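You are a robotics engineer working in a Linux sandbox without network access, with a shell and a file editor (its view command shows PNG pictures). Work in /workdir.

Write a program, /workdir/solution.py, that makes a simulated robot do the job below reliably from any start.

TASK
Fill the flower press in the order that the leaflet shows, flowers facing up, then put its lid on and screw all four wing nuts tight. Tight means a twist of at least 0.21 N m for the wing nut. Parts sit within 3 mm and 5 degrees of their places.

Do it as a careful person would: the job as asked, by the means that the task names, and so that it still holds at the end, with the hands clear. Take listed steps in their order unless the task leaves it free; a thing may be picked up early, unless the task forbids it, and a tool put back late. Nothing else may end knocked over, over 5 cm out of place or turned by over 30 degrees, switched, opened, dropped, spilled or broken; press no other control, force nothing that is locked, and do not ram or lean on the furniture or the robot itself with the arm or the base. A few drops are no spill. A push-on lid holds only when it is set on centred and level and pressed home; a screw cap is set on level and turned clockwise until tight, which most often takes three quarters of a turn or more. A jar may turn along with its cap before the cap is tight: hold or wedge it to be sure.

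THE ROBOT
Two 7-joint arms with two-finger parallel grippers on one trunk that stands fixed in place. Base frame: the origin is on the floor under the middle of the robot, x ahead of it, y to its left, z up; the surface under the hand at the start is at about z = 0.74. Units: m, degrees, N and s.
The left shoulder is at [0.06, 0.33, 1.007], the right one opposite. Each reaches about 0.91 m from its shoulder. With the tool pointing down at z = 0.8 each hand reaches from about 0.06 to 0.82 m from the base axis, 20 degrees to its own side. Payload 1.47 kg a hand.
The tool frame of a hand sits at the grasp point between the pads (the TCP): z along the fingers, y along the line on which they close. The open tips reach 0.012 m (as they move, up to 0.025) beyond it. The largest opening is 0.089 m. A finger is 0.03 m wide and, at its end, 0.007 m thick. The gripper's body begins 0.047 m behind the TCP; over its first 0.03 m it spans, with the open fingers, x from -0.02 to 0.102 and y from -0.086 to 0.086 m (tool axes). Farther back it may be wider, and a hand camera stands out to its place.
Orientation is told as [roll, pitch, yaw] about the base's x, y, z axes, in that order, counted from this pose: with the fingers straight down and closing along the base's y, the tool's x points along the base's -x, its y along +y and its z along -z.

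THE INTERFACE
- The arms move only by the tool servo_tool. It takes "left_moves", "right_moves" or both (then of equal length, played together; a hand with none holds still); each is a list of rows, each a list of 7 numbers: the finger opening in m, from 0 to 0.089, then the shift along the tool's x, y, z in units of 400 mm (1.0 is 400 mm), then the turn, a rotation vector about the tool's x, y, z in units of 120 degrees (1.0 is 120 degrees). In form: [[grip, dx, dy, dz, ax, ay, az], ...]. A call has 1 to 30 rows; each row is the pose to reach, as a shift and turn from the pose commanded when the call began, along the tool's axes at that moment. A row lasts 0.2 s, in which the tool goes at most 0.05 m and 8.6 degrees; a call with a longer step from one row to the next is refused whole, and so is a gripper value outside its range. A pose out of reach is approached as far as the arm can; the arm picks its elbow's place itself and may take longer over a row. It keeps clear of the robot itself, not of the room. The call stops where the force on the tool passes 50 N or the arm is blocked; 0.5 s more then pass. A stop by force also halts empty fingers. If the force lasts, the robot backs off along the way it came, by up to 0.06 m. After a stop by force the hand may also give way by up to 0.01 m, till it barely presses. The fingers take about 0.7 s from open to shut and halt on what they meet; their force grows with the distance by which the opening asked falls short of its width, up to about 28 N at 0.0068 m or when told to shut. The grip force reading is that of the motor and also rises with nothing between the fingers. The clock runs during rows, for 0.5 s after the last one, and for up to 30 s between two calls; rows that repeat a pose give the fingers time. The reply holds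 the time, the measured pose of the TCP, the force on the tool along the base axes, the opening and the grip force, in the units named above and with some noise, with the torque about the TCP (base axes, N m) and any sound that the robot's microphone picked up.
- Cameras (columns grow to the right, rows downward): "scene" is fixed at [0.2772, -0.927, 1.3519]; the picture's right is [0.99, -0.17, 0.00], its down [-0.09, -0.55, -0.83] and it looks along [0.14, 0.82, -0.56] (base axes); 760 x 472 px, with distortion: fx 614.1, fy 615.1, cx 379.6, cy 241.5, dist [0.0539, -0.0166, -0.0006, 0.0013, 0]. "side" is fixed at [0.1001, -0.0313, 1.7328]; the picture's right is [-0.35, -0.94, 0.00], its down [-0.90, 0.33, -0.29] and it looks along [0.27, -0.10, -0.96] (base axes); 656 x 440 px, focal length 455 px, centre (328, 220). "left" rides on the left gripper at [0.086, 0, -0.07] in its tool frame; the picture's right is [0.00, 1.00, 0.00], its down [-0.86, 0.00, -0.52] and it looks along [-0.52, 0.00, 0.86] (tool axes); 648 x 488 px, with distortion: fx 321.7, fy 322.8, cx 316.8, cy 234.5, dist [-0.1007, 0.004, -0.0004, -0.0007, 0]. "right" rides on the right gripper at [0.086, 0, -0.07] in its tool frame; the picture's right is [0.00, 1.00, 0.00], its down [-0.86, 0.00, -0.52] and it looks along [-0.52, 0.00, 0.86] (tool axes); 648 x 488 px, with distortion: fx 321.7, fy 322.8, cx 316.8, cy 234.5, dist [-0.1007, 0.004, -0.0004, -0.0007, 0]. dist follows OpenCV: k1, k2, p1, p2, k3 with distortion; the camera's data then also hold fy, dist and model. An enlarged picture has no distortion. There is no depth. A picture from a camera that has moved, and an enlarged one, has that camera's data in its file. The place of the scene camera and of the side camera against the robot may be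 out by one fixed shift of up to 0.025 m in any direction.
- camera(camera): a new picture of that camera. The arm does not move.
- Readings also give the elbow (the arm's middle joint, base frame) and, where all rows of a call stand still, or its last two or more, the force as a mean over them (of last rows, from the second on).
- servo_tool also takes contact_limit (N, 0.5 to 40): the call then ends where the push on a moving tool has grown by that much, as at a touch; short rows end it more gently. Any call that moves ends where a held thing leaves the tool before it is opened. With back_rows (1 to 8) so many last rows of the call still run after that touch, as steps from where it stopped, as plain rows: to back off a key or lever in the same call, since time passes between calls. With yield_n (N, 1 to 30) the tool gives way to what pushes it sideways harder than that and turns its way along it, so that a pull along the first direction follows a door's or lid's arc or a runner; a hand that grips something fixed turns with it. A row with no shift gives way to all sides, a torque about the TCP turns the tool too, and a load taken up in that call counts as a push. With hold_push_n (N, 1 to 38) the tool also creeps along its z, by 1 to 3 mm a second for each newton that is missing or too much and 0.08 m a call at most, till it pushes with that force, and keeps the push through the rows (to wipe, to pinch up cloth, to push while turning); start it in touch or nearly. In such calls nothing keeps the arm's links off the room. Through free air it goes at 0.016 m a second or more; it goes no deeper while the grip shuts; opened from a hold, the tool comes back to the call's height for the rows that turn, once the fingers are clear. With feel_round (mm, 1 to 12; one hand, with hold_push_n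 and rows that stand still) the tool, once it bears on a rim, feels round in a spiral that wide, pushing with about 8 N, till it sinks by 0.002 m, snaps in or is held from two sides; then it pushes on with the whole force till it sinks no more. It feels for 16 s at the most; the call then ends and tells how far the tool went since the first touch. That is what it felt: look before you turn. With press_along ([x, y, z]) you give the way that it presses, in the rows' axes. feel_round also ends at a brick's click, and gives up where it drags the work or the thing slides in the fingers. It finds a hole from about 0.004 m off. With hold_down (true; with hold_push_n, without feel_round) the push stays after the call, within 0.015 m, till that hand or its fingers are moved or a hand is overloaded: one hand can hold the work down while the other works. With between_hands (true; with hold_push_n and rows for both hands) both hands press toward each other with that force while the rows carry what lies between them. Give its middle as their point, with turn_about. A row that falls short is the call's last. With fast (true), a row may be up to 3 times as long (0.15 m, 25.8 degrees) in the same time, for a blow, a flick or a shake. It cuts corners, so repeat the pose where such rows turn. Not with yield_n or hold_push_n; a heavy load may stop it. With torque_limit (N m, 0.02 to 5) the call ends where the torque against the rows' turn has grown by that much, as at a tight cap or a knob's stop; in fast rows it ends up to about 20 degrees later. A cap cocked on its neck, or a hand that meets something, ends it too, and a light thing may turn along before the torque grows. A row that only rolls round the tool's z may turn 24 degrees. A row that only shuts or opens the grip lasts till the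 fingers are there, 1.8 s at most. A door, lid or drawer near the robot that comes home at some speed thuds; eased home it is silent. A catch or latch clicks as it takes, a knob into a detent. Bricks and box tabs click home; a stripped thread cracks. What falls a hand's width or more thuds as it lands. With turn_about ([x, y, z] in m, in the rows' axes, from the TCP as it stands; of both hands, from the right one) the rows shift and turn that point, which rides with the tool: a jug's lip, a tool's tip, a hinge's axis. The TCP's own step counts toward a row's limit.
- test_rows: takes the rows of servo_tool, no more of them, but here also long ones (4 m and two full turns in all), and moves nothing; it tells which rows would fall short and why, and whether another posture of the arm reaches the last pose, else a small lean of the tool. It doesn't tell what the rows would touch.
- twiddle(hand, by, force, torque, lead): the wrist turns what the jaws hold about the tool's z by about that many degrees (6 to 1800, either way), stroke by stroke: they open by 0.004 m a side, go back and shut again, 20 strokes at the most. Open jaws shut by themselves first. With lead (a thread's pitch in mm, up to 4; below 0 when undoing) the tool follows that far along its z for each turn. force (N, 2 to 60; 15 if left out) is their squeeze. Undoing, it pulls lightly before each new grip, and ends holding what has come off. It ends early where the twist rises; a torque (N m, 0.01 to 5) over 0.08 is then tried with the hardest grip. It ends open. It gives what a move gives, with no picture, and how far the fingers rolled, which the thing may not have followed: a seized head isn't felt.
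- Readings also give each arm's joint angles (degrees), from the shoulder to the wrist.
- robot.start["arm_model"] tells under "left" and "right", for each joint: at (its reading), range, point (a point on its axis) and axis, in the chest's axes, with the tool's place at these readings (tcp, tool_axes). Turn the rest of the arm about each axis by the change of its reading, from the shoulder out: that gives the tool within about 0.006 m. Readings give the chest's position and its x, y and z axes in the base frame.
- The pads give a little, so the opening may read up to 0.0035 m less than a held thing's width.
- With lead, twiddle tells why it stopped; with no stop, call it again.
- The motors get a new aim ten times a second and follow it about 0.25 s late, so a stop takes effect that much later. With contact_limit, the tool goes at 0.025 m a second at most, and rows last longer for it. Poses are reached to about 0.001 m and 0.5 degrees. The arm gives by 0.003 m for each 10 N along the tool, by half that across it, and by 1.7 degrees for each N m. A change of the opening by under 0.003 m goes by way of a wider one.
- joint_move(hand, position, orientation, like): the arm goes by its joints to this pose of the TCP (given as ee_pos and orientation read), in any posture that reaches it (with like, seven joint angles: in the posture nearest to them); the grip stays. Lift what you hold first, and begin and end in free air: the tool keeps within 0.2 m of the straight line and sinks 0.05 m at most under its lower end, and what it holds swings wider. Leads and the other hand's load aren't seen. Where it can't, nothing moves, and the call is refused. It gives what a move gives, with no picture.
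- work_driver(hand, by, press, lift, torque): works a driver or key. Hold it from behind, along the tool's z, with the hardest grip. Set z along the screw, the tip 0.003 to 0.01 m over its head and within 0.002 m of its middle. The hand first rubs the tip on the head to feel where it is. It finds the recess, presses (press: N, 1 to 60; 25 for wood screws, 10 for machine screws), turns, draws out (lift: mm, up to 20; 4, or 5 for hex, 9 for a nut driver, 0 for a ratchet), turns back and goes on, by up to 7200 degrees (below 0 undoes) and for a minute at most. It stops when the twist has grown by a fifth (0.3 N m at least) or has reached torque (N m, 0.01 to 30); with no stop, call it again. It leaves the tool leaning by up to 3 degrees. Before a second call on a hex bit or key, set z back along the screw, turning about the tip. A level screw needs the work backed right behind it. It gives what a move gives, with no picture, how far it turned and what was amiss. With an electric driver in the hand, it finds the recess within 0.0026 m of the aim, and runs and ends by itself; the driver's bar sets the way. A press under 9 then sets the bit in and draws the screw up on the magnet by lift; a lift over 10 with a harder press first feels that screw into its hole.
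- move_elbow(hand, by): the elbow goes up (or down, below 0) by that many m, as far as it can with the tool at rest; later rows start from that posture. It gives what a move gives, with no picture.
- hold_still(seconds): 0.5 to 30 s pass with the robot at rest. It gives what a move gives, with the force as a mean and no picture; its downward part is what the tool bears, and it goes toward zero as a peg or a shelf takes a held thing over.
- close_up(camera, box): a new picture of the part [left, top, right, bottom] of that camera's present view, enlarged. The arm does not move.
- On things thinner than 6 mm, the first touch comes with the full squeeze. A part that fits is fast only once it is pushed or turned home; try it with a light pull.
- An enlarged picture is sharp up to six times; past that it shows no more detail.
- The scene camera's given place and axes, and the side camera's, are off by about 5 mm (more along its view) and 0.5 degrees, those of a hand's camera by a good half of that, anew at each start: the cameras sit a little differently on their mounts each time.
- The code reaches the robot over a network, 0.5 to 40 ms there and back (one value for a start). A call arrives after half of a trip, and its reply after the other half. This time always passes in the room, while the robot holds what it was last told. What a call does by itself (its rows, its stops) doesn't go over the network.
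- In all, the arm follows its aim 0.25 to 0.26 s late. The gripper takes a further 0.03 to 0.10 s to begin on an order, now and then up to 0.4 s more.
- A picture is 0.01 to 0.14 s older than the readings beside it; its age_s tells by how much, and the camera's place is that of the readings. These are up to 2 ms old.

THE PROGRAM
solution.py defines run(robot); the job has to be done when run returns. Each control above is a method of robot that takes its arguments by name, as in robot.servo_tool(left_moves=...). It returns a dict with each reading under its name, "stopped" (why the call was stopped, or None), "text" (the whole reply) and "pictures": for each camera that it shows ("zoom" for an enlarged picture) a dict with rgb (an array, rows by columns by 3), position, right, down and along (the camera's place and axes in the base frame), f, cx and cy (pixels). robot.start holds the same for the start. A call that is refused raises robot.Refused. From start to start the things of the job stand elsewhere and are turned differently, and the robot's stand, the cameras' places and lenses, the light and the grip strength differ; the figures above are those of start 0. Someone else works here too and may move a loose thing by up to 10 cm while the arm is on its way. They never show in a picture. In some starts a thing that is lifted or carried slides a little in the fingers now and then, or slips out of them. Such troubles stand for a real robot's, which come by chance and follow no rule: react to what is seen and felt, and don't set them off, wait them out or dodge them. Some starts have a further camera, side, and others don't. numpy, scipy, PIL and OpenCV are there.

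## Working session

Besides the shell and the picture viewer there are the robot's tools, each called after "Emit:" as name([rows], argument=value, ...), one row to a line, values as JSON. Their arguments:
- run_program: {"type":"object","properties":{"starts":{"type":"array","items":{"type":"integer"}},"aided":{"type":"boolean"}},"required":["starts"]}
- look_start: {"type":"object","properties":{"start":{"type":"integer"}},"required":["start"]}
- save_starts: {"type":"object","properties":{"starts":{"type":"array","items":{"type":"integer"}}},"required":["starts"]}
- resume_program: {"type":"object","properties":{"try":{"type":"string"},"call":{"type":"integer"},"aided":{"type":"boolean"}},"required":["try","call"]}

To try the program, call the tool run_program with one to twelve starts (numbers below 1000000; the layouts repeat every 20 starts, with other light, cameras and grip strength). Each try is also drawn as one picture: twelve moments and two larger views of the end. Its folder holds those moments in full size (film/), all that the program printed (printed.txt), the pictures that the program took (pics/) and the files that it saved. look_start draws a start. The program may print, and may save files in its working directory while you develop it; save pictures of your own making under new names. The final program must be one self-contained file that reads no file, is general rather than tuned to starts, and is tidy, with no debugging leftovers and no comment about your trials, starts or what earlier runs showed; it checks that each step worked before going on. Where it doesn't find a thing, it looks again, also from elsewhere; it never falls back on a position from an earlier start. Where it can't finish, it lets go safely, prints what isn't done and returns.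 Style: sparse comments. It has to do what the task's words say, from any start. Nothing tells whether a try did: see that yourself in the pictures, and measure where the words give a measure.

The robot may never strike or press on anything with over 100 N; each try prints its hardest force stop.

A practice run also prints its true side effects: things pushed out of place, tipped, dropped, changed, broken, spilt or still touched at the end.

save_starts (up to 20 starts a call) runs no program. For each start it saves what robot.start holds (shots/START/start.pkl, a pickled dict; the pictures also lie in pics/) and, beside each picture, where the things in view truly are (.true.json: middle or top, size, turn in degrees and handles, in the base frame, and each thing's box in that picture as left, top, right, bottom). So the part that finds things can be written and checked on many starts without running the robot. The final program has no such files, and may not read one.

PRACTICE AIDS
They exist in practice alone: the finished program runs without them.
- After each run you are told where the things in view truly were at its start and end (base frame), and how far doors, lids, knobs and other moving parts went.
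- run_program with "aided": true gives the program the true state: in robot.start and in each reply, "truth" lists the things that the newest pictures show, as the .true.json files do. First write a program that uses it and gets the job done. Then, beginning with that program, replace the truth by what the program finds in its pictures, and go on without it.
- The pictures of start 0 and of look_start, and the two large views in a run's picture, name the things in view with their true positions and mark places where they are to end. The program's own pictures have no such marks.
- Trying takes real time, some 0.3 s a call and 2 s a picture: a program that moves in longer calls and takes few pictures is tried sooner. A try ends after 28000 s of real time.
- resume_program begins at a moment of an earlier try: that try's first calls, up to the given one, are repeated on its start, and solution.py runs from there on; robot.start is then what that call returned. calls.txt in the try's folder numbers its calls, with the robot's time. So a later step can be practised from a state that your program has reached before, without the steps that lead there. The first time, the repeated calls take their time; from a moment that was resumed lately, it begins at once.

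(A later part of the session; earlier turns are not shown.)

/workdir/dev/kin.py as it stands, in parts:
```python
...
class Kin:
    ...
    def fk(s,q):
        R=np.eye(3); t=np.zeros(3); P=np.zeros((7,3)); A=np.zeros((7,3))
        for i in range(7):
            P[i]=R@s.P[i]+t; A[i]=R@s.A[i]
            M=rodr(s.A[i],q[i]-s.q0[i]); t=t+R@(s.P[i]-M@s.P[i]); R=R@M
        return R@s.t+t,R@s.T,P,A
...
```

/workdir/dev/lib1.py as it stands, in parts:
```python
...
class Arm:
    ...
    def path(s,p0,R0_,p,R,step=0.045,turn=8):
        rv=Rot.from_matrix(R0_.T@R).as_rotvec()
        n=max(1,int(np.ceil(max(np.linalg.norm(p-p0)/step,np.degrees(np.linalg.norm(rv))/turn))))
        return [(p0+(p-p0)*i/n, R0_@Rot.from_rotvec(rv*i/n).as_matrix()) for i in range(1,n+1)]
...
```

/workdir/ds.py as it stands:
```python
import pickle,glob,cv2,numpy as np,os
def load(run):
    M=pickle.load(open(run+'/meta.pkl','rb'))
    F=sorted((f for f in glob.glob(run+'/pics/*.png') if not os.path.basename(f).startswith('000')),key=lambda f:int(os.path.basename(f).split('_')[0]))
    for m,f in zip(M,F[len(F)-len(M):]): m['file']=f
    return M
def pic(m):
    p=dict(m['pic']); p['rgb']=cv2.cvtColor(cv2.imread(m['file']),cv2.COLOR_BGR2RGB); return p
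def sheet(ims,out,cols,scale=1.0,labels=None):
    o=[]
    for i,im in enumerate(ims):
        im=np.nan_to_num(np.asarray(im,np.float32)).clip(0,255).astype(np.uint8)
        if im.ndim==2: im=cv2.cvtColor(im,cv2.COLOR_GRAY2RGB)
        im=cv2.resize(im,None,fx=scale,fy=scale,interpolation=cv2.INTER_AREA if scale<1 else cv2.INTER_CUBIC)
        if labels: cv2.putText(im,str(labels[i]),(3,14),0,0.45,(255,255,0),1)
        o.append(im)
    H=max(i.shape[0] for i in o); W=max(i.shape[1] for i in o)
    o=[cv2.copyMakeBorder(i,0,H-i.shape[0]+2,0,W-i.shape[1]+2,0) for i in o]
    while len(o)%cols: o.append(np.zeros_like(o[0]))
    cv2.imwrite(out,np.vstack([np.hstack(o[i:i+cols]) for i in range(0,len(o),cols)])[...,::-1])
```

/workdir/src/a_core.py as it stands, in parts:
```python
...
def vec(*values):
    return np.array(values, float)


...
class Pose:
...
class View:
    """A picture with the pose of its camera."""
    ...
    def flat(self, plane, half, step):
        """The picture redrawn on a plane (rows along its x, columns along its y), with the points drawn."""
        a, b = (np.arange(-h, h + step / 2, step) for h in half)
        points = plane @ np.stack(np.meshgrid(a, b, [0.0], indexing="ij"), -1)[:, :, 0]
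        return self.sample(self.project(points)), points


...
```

View /workdir/v/a.png

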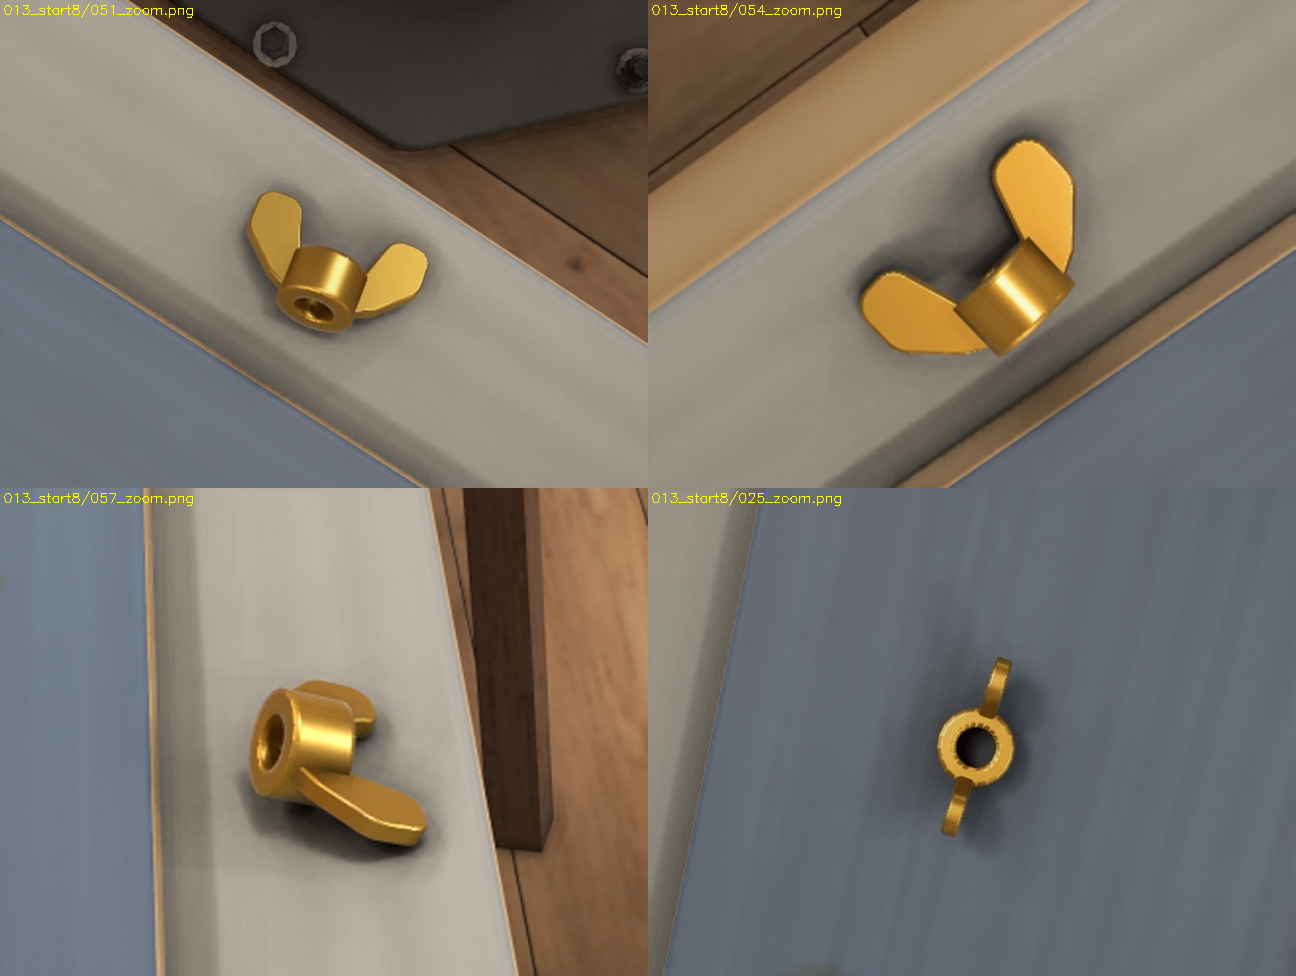

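Emit:
run_program(starts=[1,4,5,6,7,12,15,18,19], aided=true)

```text
start 1: the program ran to its end; ended at 62 s after 43 calls; force stops 0; side effects: none; picture: runs/014_start1/film.png
truly, at the start (base frame, m): corrugated card middle [0.51, 0.24, 0.808], turned -90.0 degrees; pansy blotter middle [0.664, -0.26, 0.808], turned -90.0 degrees; corrugated card middle [0.585, 0.24, 0.808], turned -90.0 degrees; fern blotter middle [0.589, -0.4, 0.808], turned -90.0 degrees; corrugated card middle [0.66, 0.24, 0.808], turned -90.0 degrees; marigold blotter middle [0.514, -0.275, 0.808], turned -90.0 degrees; flower press lid middle [0.65, 0.083, 0.76], turned -90.0 degrees; wing nut middle [0.54, 0.308, 0.756], turned -47.0 degrees; wing nut middle [0.759, 0.092, 0.756], turned -175.0 degrees; wing nut middle [0.731, -0.151, 0.756], turned 39.0 degrees; wing nut middle [0.515, 0.035, 0.756], turned -75.0 degrees; flower press base middle [0.63, -0.085, 0.768], turned -90.0 degrees; flower press drawing board middle [0.62, -0.085, 0.75], turned -90.0 degrees
truly, at the end (base frame, m): corrugated card middle [0.51, 0.24, 0.808], turned -90.0 degrees; pansy blotter middle [0.664, -0.26, 0.808], turned -90.0 degrees; corrugated card middle [0.585, 0.24, 0.808], turned -90.0 degrees; fern blotter middle [0.589, -0.4, 0.808], turned -90.0 degrees; corrugated card middle [0.66, 0.24, 0.808], turned -90.0 degrees; marigold blotter middle [0.514, -0.275, 0.808], turned -90.0 degrees; flower press lid middle [0.65, 0.083, 0.76], turned -90.0 degrees; wing nut middle [0.54, 0.308, 0.756], turned -47.0 degrees; wing nut middle [0.759, 0.092, 0.756], turned -175.0 degrees; wing nut middle [0.731, -0.151, 0.756], turned 39.0 degrees; wing nut middle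 [0.515, 0.035, 0.756], turned -75.0 degrees

start 4: the program ran to its end; ended at 63 s after 43 calls; force stops 0; side effects: none; picture: runs/014_start4/film.png
truly, at the start (base frame, m): corrugated card middle [0.46, 0.19, 0.808], turned -90.0 degrees; pansy blotter middle [0.615, -0.31, 0.808], turned -90.0 degrees; corrugated card middle [0.535, 0.19, 0.808], turned -90.0 degrees; fern blotter middle [0.54, -0.45, 0.808], turned -90.0 degrees; corrugated card middle [0.61, 0.19, 0.808], turned -90.0 degrees; marigold blotter middle [0.465, -0.325, 0.808], turned -90.0 degrees; flower press lid middle [0.485, 0.029, 0.76], turned 82.0 degrees; wing nut middle [0.699, 0.143, 0.756], turned -58.0 degrees; wing nut middle [0.713, -0.199, 0.756], turned 38.0 degrees; wing nut middle [0.595, 0.024, 0.756], turned -87.0 degrees; wing nut middle [0.425, -0.428, 0.756], turned 157.0 degrees; flower press base middle [0.58, -0.135, 0.768], turned -90.0 degrees; flower press drawing board middle [0.57, -0.135, 0.75], turned -90.0 degrees; flower press leaflet middle [0.856, -0.055, 0.873], turned -86.0 degrees
truly, at the end (base frame, m): corrugated card middle [0.46, 0.19, 0.808], turned -90.0 degrees; pansy blotter middle [0.615, -0.31, 0.808], turned -90.0 degrees; corrugated card middle [0.535, 0.19, 0.808], turned -90.0 degrees; fern blotter middle [0.54, -0.45, 0.808], turned -90.0 degrees; corrugated card middle [0.61, 0.19, 0.808], turned -90.0 degrees; marigold blotter middle [0.465, -0.325, 0.808], turned -90.0 degrees; flower press lid middle [0.485, 0.029, 0.76], turned 82.0 degrees; wing nut middle [0.699, 0.143, 0.756], turned -58.0 degrees; wing nut middle [0.713, -0.199, 0.756], turned 38.0 degrees; wing nut middle [0.595, 0.024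, 0.756], turned -87.0 degrees; wing nut middle [0.425, -0.428, 0.756], turned 157.0 degrees

start 5: the program ran to its end; ended at 67 s after 44 calls; force stops 0; side effects: none; picture: runs/014_start5/film.png
truly, at the start (base frame, m): corrugated card middle [0.31, 0.19, 0.808], turned -90.0 degrees; pansy blotter middle [0.465, -0.31, 0.808], turned -90.0 degrees; corrugated card middle [0.385, 0.19, 0.808], turned -90.0 degrees; fern blotter middle [0.39, -0.45, 0.808], turned -90.0 degrees; corrugated card middle [0.46, 0.19, 0.808], turned -90.0 degrees; marigold blotter middle [0.315, -0.325, 0.808], turned -90.0 degrees; flower press lid middle [0.422, 0.032, 0.76], turned 160.0 degrees; wing nut middle [0.249, -0.15, 0.748], turned -48.0 degrees; wing nut middle [0.412, -0.272, 0.756], turned 135.0 degrees; wing nut middle [0.533, -0.324, 0.756], turned 76.0 degrees; wing nut middle [0.437, -0.521, 0.756], turned 6.0 degrees; flower press base middle [0.43, -0.135, 0.768], turned -90.0 degrees; flower press drawing board middle [0.42, -0.135, 0.75], turned -90.0 degrees; flower press leaflet middle [0.727, -0.174, 0.873], turned -92.0 degrees
truly, at the end (base frame, m): corrugated card middle [0.31, 0.19, 0.808], turned -90.0 degrees; pansy blotter middle [0.465, -0.31, 0.808], turned -90.0 degrees; corrugated card middle [0.385, 0.19, 0.808], turned -90.0 degrees; fern blotter middle [0.39, -0.45, 0.808], turned -90.0 degrees; corrugated card middle [0.46, 0.19, 0.808], turned -90.0 degrees; marigold blotter middle [0.315, -0.325, 0.808], turned -90.0 degrees; flower press lid middle [0.422, 0.032, 0.76], turned 160.0 degrees; wing nut middle [0.249, -0.15, 0.748], turned -48.0 degrees; wing nut middle [0.412, -0.272, 0.756],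 turned 135.0 degrees; wing nut middle [0.533, -0.324, 0.756], turned 76.0 degrees; wing nut middle [0.437, -0.521, 0.756], turned 6.0 degrees

start 6: the program crashed; ended at 80 s after 48 calls; force stops 0; side effects: none; picture: runs/014_start6/film.png
truly, at the start (base frame, m): corrugated card middle [0.41, 0.14, 0.808], turned -90.0 degrees; pansy blotter middle [0.565, -0.36, 0.808], turned -90.0 degrees; corrugated card middle [0.485, 0.14, 0.808], turned -90.0 degrees; fern blotter middle [0.49, -0.5, 0.808], turned -90.0 degrees; corrugated card middle [0.56, 0.14, 0.808], turned -90.0 degrees; marigold blotter middle [0.415, -0.375, 0.808], turned -90.0 degrees; flower press lid middle [0.459, -0.02, 0.76], turned 20.0 degrees; wing nut middle [0.6, 0.074, 0.756], turned 10.0 degrees; wing nut middle [0.624, -0.16, 0.756], turned -77.0 degrees; wing nut middle [0.359, -0.407, 0.749], turned 164.0 degrees; wing nut middle [0.557, -0.464, 0.756], turned 58.0 degrees; flower press leaflet middle [0.814, -0.262, 0.873], turned -93.0 degrees; flower press base middle [0.53, -0.185, 0.768], turned -90.0 degrees; flower press drawing board middle [0.52, -0.185, 0.75], turned -90.0 degrees
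truly, at the end (base frame, m): corrugated card middle [0.41, 0.14, 0.808], turned -90.0 degrees; pansy blotter middle [0.565, -0.36, 0.808], turned -90.0 degrees; corrugated card middle [0.485, 0.14, 0.808], turned -90.0 degrees; fern blotter middle [0.49, -0.5, 0.808], turned -90.0 degrees; corrugated card middle [0.56, 0.14, 0.808], turned -90.0 degrees; marigold blotter middle [0.415, -0.375, 0.808], turned -90.0 degrees; flower press lid middle [0.459, -0.02, 0.76], turned 20.0 degrees; wing nut middle [0.6, 0.074, 0.756], turned 10.0 degrees; wing nut middle [0.624, -0.16, 0.756], turned -77.0 degrees; wing nut middle [0.359, -0.407, 0.749], turned 164.0 degrees; wing nut middle [0.557, -0.464, 0.756], turned 58.0 degrees
Traceback (most recent call last):
  File "solution.py", line 318, in run
    A.park()
    ~~~~~~^^
  File "solution.py", line 252, in park
    self.travel(Pose(place, down(150 * self.side)), 0.98)
    ~~~~~~~~~~~^^^^^^^^^^^^^^^^^^^^^^^^^^^^^^^^^^^^^^^^^^
  File "solution.py", line 217, in travel
    self.move(*legs, goal, **options)
    ~~~~~~~~~^^^^^^^^^^^^^^^^^^^^^^^^
  File "solution.py", line 198, in move
    raise Trouble(f"the {self.name} arm did not get through: {self.stopped or 'out of reach'}")
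<run_path>.Trouble: the left arm did not get through: out of reach

start 7: the program ran to its end; ended at 85 s after 50 calls; force stops 0; side effects: none; picture: runs/014_start7/film.png
truly, at the start (base frame, m): corrugated card middle [0.36, 0.29, 0.808], turned -90.0 degrees; pansy blotter middle [0.514, -0.21, 0.808], turned -90.0 degrees; corrugated card middle [0.435, 0.29, 0.808], turned -90.0 degrees; fern blotter middle [0.439, -0.35, 0.808], turned -90.0 degrees; corrugated card middle [0.51, 0.29, 0.808], turned -90.0 degrees; marigold blotter middle [0.364, -0.225, 0.808], turned -90.0 degrees; flower press lid middle [0.5, 0.133, 0.76], turned -90.0 degrees; wing nut middle [0.573, -0.067, 0.756], turned -81.0 degrees; wing nut middle [0.359, 0.153, 0.756], turned 71.0 degrees; wing nut middle [0.393, 0.09, 0.756], turned -135.0 degrees; wing nut middle [0.306, 0.215, 0.746], turned 96.0 degrees; flower press base middle [0.48, -0.035, 0.768], turned -90.0 degrees; flower press drawing board middle [0.47, -0.035, 0.75], turned -90.0 degrees; flower press leaflet middle [0.787, -0.02, 0.873], turned -84.0 degrees
truly, at the end (base frame, m): corrugated card middle [0.36, 0.29, 0.808], turned -90.0 degrees; pansy blotter middle [0.514, -0.21, 0.808], turned -90.0 degrees; corrugated card middle [0.435, 0.29, 0.808], turned -90.0 degrees; fern blotter middle [0.439, -0.35, 0.808], turned -90.0 degrees; corrugated card middle [0.51, 0.29, 0.808], turned -90.0 degrees; marigold blotter middle [0.364, -0.225, 0.808], turned -90.0 degrees; flower press lid middle [0.5, 0.133, 0.76], turned -90.0 degrees; wing nut middle [0.573, -0.067, 0.756], turned -81.0 degrees; wing nut middle [0.359, 0.153, 0.756], turned 71.0 degrees; wing nut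 middle [0.393, 0.09, 0.756], turned -135.0 degrees; wing nut middle [0.306, 0.215, 0.746], turned 96.0 degrees

start 12: the program ran to its end; ended at 73 s after 44 calls; force stops 0; side effects: none; picture: runs/014_start12/film.png
truly, at the start (base frame, m): corrugated card middle [0.41, 0.29, 0.808], turned -90.0 degrees; pansy blotter middle [0.564, -0.21, 0.808], turned -90.0 degrees; corrugated card middle [0.485, 0.29, 0.808], turned -90.0 degrees; fern blotter middle [0.489, -0.35, 0.808], turned -90.0 degrees; corrugated card middle [0.56, 0.29, 0.808], turned -90.0 degrees; marigold blotter middle [0.414, -0.225, 0.808], turned -90.0 degrees; flower press lid middle [0.55, 0.133, 0.76], turned -90.0 degrees; wing nut middle [0.459, -0.131, 0.756], turned -52.0 degrees; wing nut middle [0.592, 0.24, 0.756], turned -115.0 degrees; wing nut middle [0.399, -0.31, 0.756], turned -7.0 degrees; wing nut middle [0.346, -0.218, 0.748], turned -24.0 degrees; flower press base middle [0.53, -0.035, 0.768], turned -90.0 degrees; flower press drawing board middle [0.52, -0.035, 0.75], turned -90.0 degrees; flower press leaflet middle [0.819, 0.065, 0.873], turned -89.0 degrees
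truly, at the end (base frame, m): corrugated card middle [0.41, 0.29, 0.808], turned -90.0 degrees; pansy blotter middle [0.564, -0.21, 0.808], turned -90.0 degrees; corrugated card middle [0.485, 0.29, 0.808], turned -90.0 degrees; fern blotter middle [0.489, -0.35, 0.808], turned -90.0 degrees; corrugated card middle [0.56, 0.29, 0.808], turned -90.0 degrees; marigold blotter middle [0.414, -0.225, 0.808], turned -90.0 degrees; flower press lid middle [0.55, 0.133, 0.76], turned -90.0 degrees; wing nut middle [0.459, -0.131, 0.756], turned -52.0 degrees; wing nut middle [0.592, 0.24, 0.756], turned -115.0 degrees; wing nut middle [0.399, -0.31, 0.756], turned -7.0 degrees; wing nut middle [0.346, -0.218, 0.748], turned -24.0 degrees

start 15: the program ran to its end; ended at 63 s after 43 calls; force stops 0; side effects: none; picture: runs/014_start15/film.png
truly, at the start (base frame, m): corrugated card middle [0.41, 0.29, 0.808], turned -90.0 degrees; pansy blotter middle [0.564, -0.21, 0.808], turned -90.0 degrees; corrugated card middle [0.485, 0.29, 0.808], turned -90.0 degrees; fern blotter middle [0.489, -0.35, 0.808], turned -90.0 degrees; corrugated card middle [0.56, 0.29, 0.808], turned -90.0 degrees; marigold blotter middle [0.414, -0.225, 0.808], turned -90.0 degrees; flower press lid middle [0.55, 0.133, 0.76], turned -90.0 degrees; wing nut middle [0.514, 0.266, 0.756], turned -79.0 degrees; wing nut middle [0.64, 0.026, 0.756], turned 178.0 degrees; wing nut middle [0.664, -0.199, 0.756], turned -13.0 degrees; wing nut middle [0.535, -0.292, 0.756], turned -144.0 degrees; flower press base middle [0.53, -0.035, 0.768], turned -90.0 degrees; flower press drawing board middle [0.52, -0.035, 0.75], turned -90.0 degrees
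truly, at the end (base frame, m): corrugated card middle [0.41, 0.29, 0.808], turned -90.0 degrees; pansy blotter middle [0.564, -0.21, 0.808], turned -90.0 degrees; corrugated card middle [0.485, 0.29, 0.808], turned -90.0 degrees; fern blotter middle [0.489, -0.35, 0.808], turned -90.0 degrees; corrugated card middle [0.56, 0.29, 0.808], turned -90.0 degrees; marigold blotter middle [0.414, -0.225, 0.808], turned -90.0 degrees; flower press lid middle [0.55, 0.133, 0.76], turned -90.0 degrees; wing nut middle [0.514, 0.266, 0.756], turned -79.0 degrees; wing nut middle [0.64, 0.026, 0.756], turned 178.0 degrees; wing nut middle [0.664, -0.199, 0.756], turned -13.0 degrees; wing nut middle [0.535, -0.292, 0.756], turned -144.0 degrees

start 18: the program ran to its end; ended at 65 s after 43 calls; force stops 0; side effects: none; picture: runs/014_start18/film.png
truly, at the start (base frame, m): corrugated card middle [0.46, 0.14, 0.808], turned -90.0 degrees; pansy blotter middle [0.614, -0.36, 0.808], turned -90.0 degrees; corrugated card middle [0.535, 0.14, 0.808], turned -90.0 degrees; fern blotter middle [0.539, -0.5, 0.808], turned -90.0 degrees; corrugated card middle [0.61, 0.14, 0.808], turned -90.0 degrees; marigold blotter middle [0.464, -0.375, 0.808], turned -90.0 degrees; flower press lid middle [0.6, -0.017, 0.76], turned -90.0 degrees; wing nut middle [0.394, -0.307, 0.748], turned 57.0 degrees; wing nut middle [0.425, -0.238, 0.756], turned -177.0 degrees; wing nut middle [0.447, -0.466, 0.756], turned 155.0 degrees; wing nut middle [0.447, -0.072, 0.756], turned -116.0 degrees; flower press base middle [0.58, -0.185, 0.768], turned -90.0 degrees; flower press drawing board middle [0.57, -0.185, 0.75], turned -90.0 degrees
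truly, at the end (base frame, m): corrugated card middle [0.46, 0.14, 0.808], turned -90.0 degrees; pansy blotter middle [0.614, -0.36, 0.808], turned -90.0 degrees; corrugated card middle [0.535, 0.14, 0.808], turned -90.0 degrees; fern blotter middle [0.539, -0.5, 0.808], turned -90.0 degrees; corrugated card middle [0.61, 0.14, 0.808], turned -90.0 degrees; marigold blotter middle [0.464, -0.375, 0.808], turned -90.0 degrees; flower press lid middle [0.6, -0.017, 0.76], turned -90.0 degrees; wing nut middle [0.394, -0.307, 0.748], turned 57.0 degrees; wing nut middle [0.425, -0.238, 0.756], turned -177.0 degrees; wing nut middle [0.447, -0.466, 0.756], turned 155.0 degrees; wing nut middle [0.447, -0.072, 0.756], turned -116.0 degrees

start 19: the program ran to its end; ended at 64 s after 43 calls; force stops 0; side effects: none; picture: runs/014_start19/film.png
truly, at the start (base frame, m): corrugated card middle [0.46, 0.19, 0.808], turned -90.0 degrees; pansy blotter middle [0.615, -0.31, 0.808], turned -90.0 degrees; corrugated card middle [0.535, 0.19, 0.808], turned -90.0 degrees; fern blotter middle [0.54, -0.45, 0.808], turned -90.0 degrees; corrugated card middle [0.61, 0.19, 0.808], turned -90.0 degrees; marigold blotter middle [0.465, -0.325, 0.808], turned -90.0 degrees; flower press lid middle [0.48, 0.037, 0.76], turned 77.0 degrees; wing nut middle [0.567, -0.238, 0.756], turned -63.0 degrees; wing nut middle [0.423, -0.33, 0.756], turned -137.0 degrees; wing nut middle [0.693, -0.279, 0.756], turned -88.0 degrees; wing nut middle [0.395, -0.373, 0.748], turned 136.0 degrees; flower press base middle [0.58, -0.135, 0.768], turned -90.0 degrees; flower press drawing board middle [0.57, -0.135, 0.75], turned -90.0 degrees
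truly, at the end (base frame, m): corrugated card middle [0.46, 0.19, 0.808], turned -90.0 degrees; pansy blotter middle [0.615, -0.31, 0.808], turned -90.0 degrees; corrugated card middle [0.535, 0.19, 0.808], turned -90.0 degrees; fern blotter middle [0.54, -0.45, 0.808], turned -90.0 degrees; corrugated card middle [0.61, 0.19, 0.808], turned -90.0 degrees; marigold blotter middle [0.465, -0.325, 0.808], turned -90.0 degrees; flower press lid middle [0.48, 0.037, 0.76], turned 77.0 degrees; wing nut middle [0.567, -0.238, 0.756], turned -63.0 degrees; wing nut middle [0.423, -0.33, 0.756], turned -137.0 degrees; wing nut middle [0.693, -0.279, 0.756], turned -88.0 degrees; wing nut middle [0.395, -0.373, 0.748], turned 136.0 degrees
```

```bash
cd /workdir && grep -v "taken" runs/014_start6/log.txt | tail -12 | cut -c1-330; grep -h -v taken runs/014_start{1,4,5,7,12,15,18,19}/log.txt | grep -E "TROUBLE|#" | cut -c1-300; python3 - <<'E'
import sys; sys.path.insert(0,'/workdir')
from ds import *
ims=[];lab=[]
for r in ('014_start6','014_start7'):
    for m in load('/workdir/runs/'+r):
        if m['tag']=='nutside' or (m['tag']=='nut' and any(t['tilt']>5 and 'nut' in t['name'] for t in m['reply']['truth'])): ims.append(pic(m)['rgb']); lab.append(r+m['tag'])
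sheet(ims,'/workdir/v/a.png',3,0.6,lab)
E
```

```text
TROUBLE nutside the right arm did not get through: out of reach
nutside right t 41.1 [ 0.3088 -0.4537  0.9283] [-175   56  134  161  -17   58  175] str 0.302
nutside right t 48.6 [ 0.3153 -0.5723  0.8323] [-136   99   85  114  -34   94  -50] str 0.500
nut right t 51.9 [ 0.5031 -0.4729  0.9208] [-115   54  102  135  -59   53   10] str 0.420
sheets left t 58.4 [0.4074 0.1165 1.0633] [  51  -19  -12  121  -15   73 -132] str 0.486
cal left t 60.7 [ 0.4553 -0.1872  0.9772] [  60   32   -5   73  -12   70 -145] str 0.661
cal left t 64.3 [ 0.5375 -0.0533  0.9391] [  32   20   -5  104   53   53 -121] str 0.557
cal left t 67.5 [ 0.4834 -0.1502  0.9204] [ 72  24 -25 102  10  37   6] str 0.577
cal left t 70.2 [ 0.4271 -0.2286  0.9921] [ 92  48 -45  61   0  76  86] str 0.687
over left t 73.6 [0.4612 0.1179 1.06  ] [ 94 -40 -56 125 -29  60 -17] str 0.473
lid left t 75.4 [0.4313 0.0267 0.931 ] [111 -21 -72 136 -23  34  -6] str 0.432
nut left t 77.3 [0.5522 0.1062 0.9216] [ 132  -16 -107  125  -21   32    2] str 0.482
TROUBLE cal the left arm did not get through: out of reach
```

View /workdir/v/a.png

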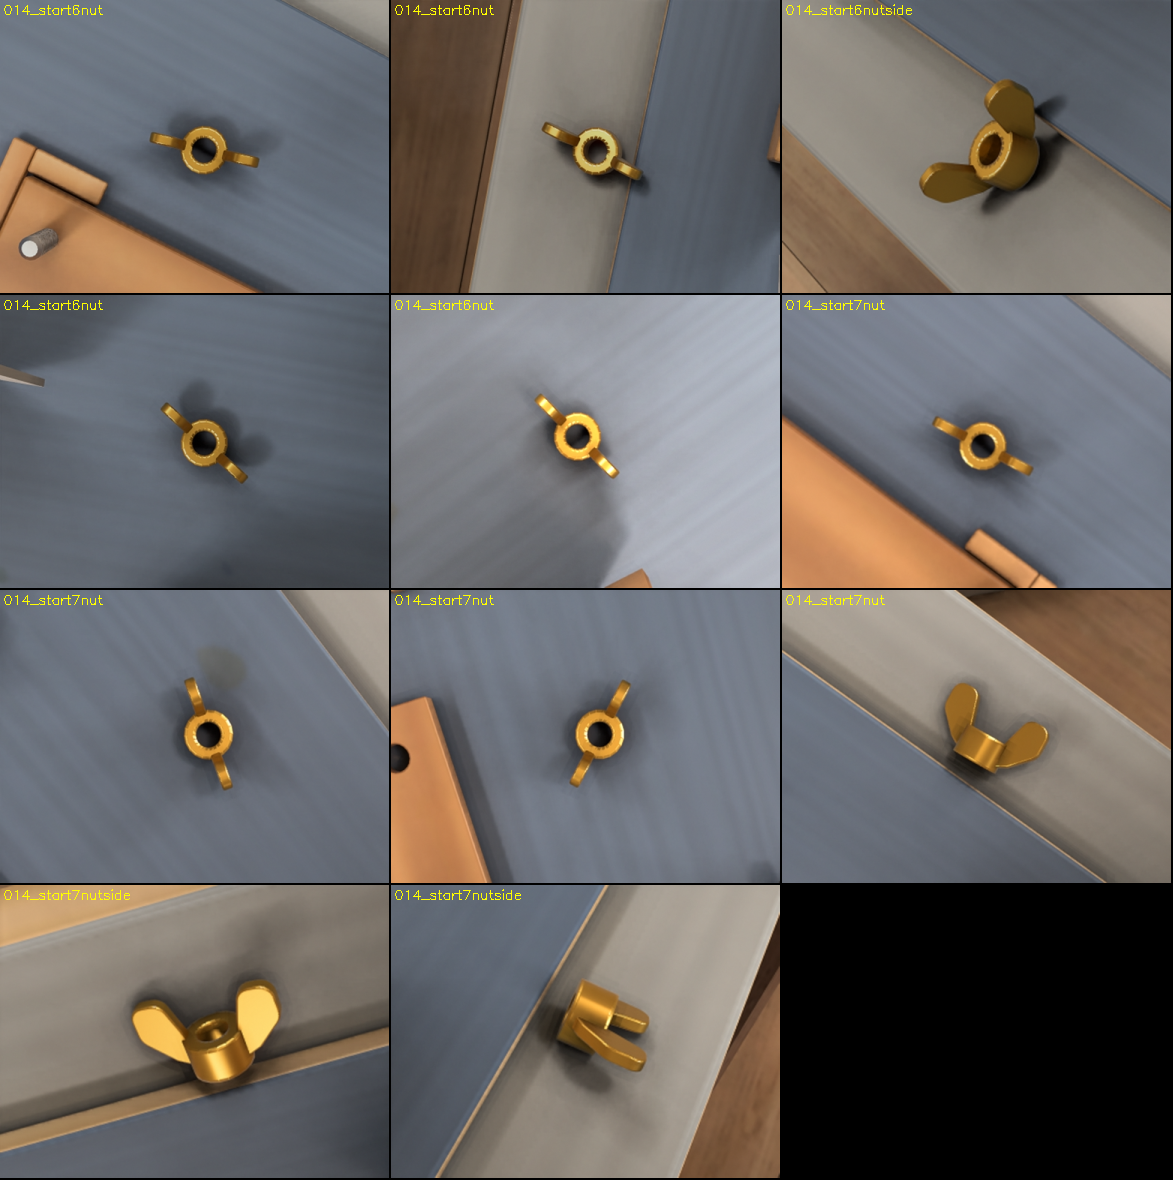

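```bash
cd /workdir && python3 - <<'E'
import sys,pickle,numpy as np; sys.path.insert(0,'dev')
from kin import *
np.set_printoptions(precision=3,suppress=True,linewidth=200)
d=pickle.load(open('shots/0/start.pkl','rb'))
for n in ('left','right'):
    k=Kin(d,n); t,T,P,A=k.fk(np.zeros(7)); print(n,np.degrees(k.lim).round().T); print(np.c_[P,A]); print(t,T.ravel())
E
grep -v taken runs/014_start6/log.txt | head -13 | cut -c1-120; grep -l TROUBLE runs/014*/log.txt; grep -B2 -A2 TROUBLE $(grep -l TROUBLE runs/014*/log.txt | grep -v start6)|cut -c1-200
```

```text
left [[-175. -116. -175.   -3. -175.  -95. -175.]
 [ 175.  118.  175.  181.  175.  178.  175.]]
[[ 0.06   0.33   1.007  0.     0.    -1.   ]
 [ 0.06   0.33   1.007 -0.     1.     0.   ]
 [ 0.06   0.33   1.3   -0.     0.    -1.   ]
 [ 0.112  0.33   1.3   -0.001  1.    -0.   ]
 [ 0.035  0.33   1.642 -0.    -0.    -1.   ]
 [ 0.035  0.33   1.642 -0.001  1.     0.   ]
 [-0.041  0.33   1.74  -0.     0.    -1.   ]]
[-0.041  0.33   1.889] [-1.     0.001  0.    -0.001 -1.    -0.     0.    -0.     1.   ]
right [[-175. -116. -175.   -3. -175.  -95. -175.]
 [ 175.  118.  175.  181.  175.  178.  175.]]
[[ 0.06  -0.33   1.007  0.     0.     1.   ]
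 [ 0.06  -0.33   1.007 -0.     1.     0.   ]
 [ 0.06  -0.33   1.3    0.    -0.     1.   ]
 [ 0.113 -0.33   1.3   -0.     1.     0.   ]
 [ 0.035 -0.33   1.643 -0.    -0.     1.   ]
 [ 0.035 -0.33   1.643 -0.     1.     0.   ]
 [-0.041 -0.33   1.74  -0.    -0.     1.   ]]
[-0.041 -0.33   1.889] [-1.  0. -0. -0. -1. -0. -0. -0.  1.]
leaf right t 9.2 [ 0.5622 -0.1926  1.1112] [ -91   36  124  122  -58   55 -118] str 0.481
sheets right t 11.6 [ 0.3862 -0.4502  1.0562] [-130   73  131  135  -40   82 -112] str 0.413
cal right t 13.7 [ 0.4628 -0.213   0.9766] [ -91   50  118  136  -49   64 -122] str 0.416
cal right t 17.5 [ 0.4986 -0.319   0.9364] [-104   57   96  134  -19   49  -66] str 0.441
cal right t 20.4 [ 0.4728 -0.1937  0.9218] [-128   17  147  146  -26   31   31] str 0.383
cal right t 23.1 [ 0.4739 -0.0836  0.991 ] [-110   -7  154  109  -31   75  107] str 0.535
over right t 26.7 [ 0.4461 -0.4771  1.0594] [-114   73  123  122  -48   87  -29] str 0.473
nut right t 29.4 [ 0.5692 -0.1852  0.9197] [-67  45  91 124 -60  49  27] str 0.470
nut right t 32.6 [ 0.3692 -0.4641  0.9151] [-116   83  110  132  -51   97  -80] str 0.417
  #25 t41  ['right hand out of reach, approached as far as the arm can: row 18 (row 18: joint 1, 7 at its end (1 is at t
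TROUBLE nutside the right arm did not get through: out of reach
nutside right t 41.1 [ 0.3088 -0.4537  0.9283] [-175   56  134  161  -17   58  175] str 0.302
nutside right t 48.6 [ 0.3153 -0.5723  0.8323] [-136   99   85  114  -34   94  -50] str 0.500
runs/014_start12/log.txt
runs/014_start6/log.txt
nut right t 42.5 [ 0.3885 -0.254   0.9136] [  21  -12  -17  137   12   68 -139] str 0.415
sheets left t 50.3 [0.3999 0.288  1.0634] [  -4  -38    8  137    8   68 -154] str 0.415
TROUBLE cal the left arm did not get through: out of reach
cal left t 52.7 [ 0.4572 -0.0255  0.9727] [  10    7   37  112  -16   55 -142] str 0.536
cal left t 56.5 [0.5246 0.0973 0.9429] [  -8    7   21  122   51   54 -120] str 0.483
```

```bash
cd /workdir
python3 - <<'E'
import sys; sys.path.insert(0,'/workdir')
from ds import *
ims=[];lab=[]
for s in (1,4,5,12,15,18,19):
    M=load('/workdir/runs/014_start%d'%s)
    g=lambda t,i=0:[m for m in M if m['tag']==t][i]
    for m in (g('survey',1),g('leaf'),g('sheets',0),g('sheets',1),g('cal',2),g('nut',1)): ims.append(pic(m)['rgb']); lab.append('%d %s'%(s,m['tag']))
sheet(ims,'/workdir/v/a.png',6,0.4,lab)
E
```

```text
(no output)
```

View /workdir/v/a.png

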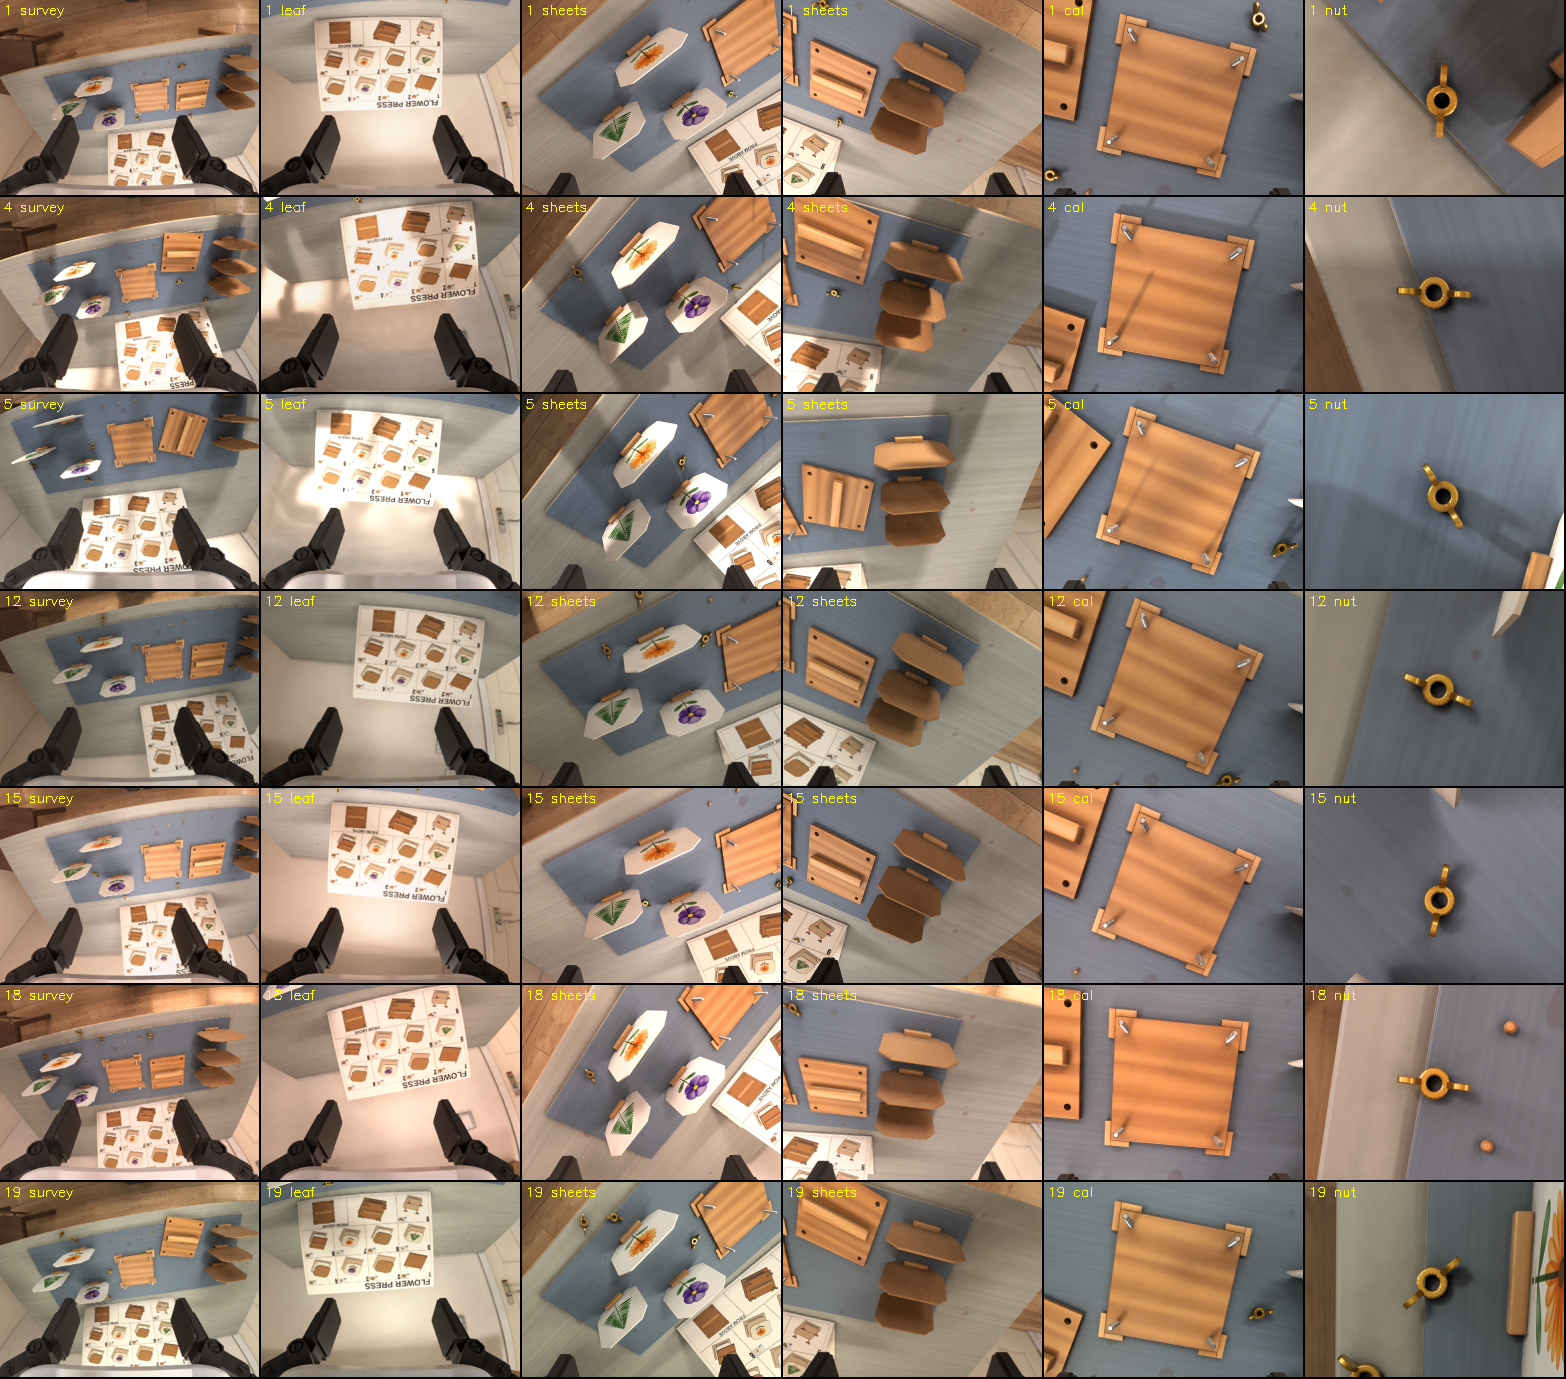

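```bash
cd /workdir && python3 - <<'E'
import sys; sys.path.insert(0,'/workdir'); sys.path.insert(0,'/workdir/src')
from ds import *; from a_core import *
ims=[];lab=[]
for s in (4,5,12,18):
    M=load('/workdir/runs/014_start%d'%s)
    m=[m for m in M if m['tag']=='leaf'][0]; V=View(pic(m))
    C=np.array([t for t in M[1]['reply']['truth'] if 'base' in t['name']][0]['centre']); C[2]=0.757
    up=vec(np.cos(np.radians(54)),0,np.sin(np.radians(54)))
    plane=Pose(C+vec(0.29,0,0.116),np.array([-up,-Y,np.cross(up,Y)]).T)
    im,_=V.flat(plane,(0.21,0.34),0.001); ims.append(im); lab.append(s)
sheet(ims,'/workdir/v/a.png',2,1.1,lab)
E
```

```text
(no output)
```

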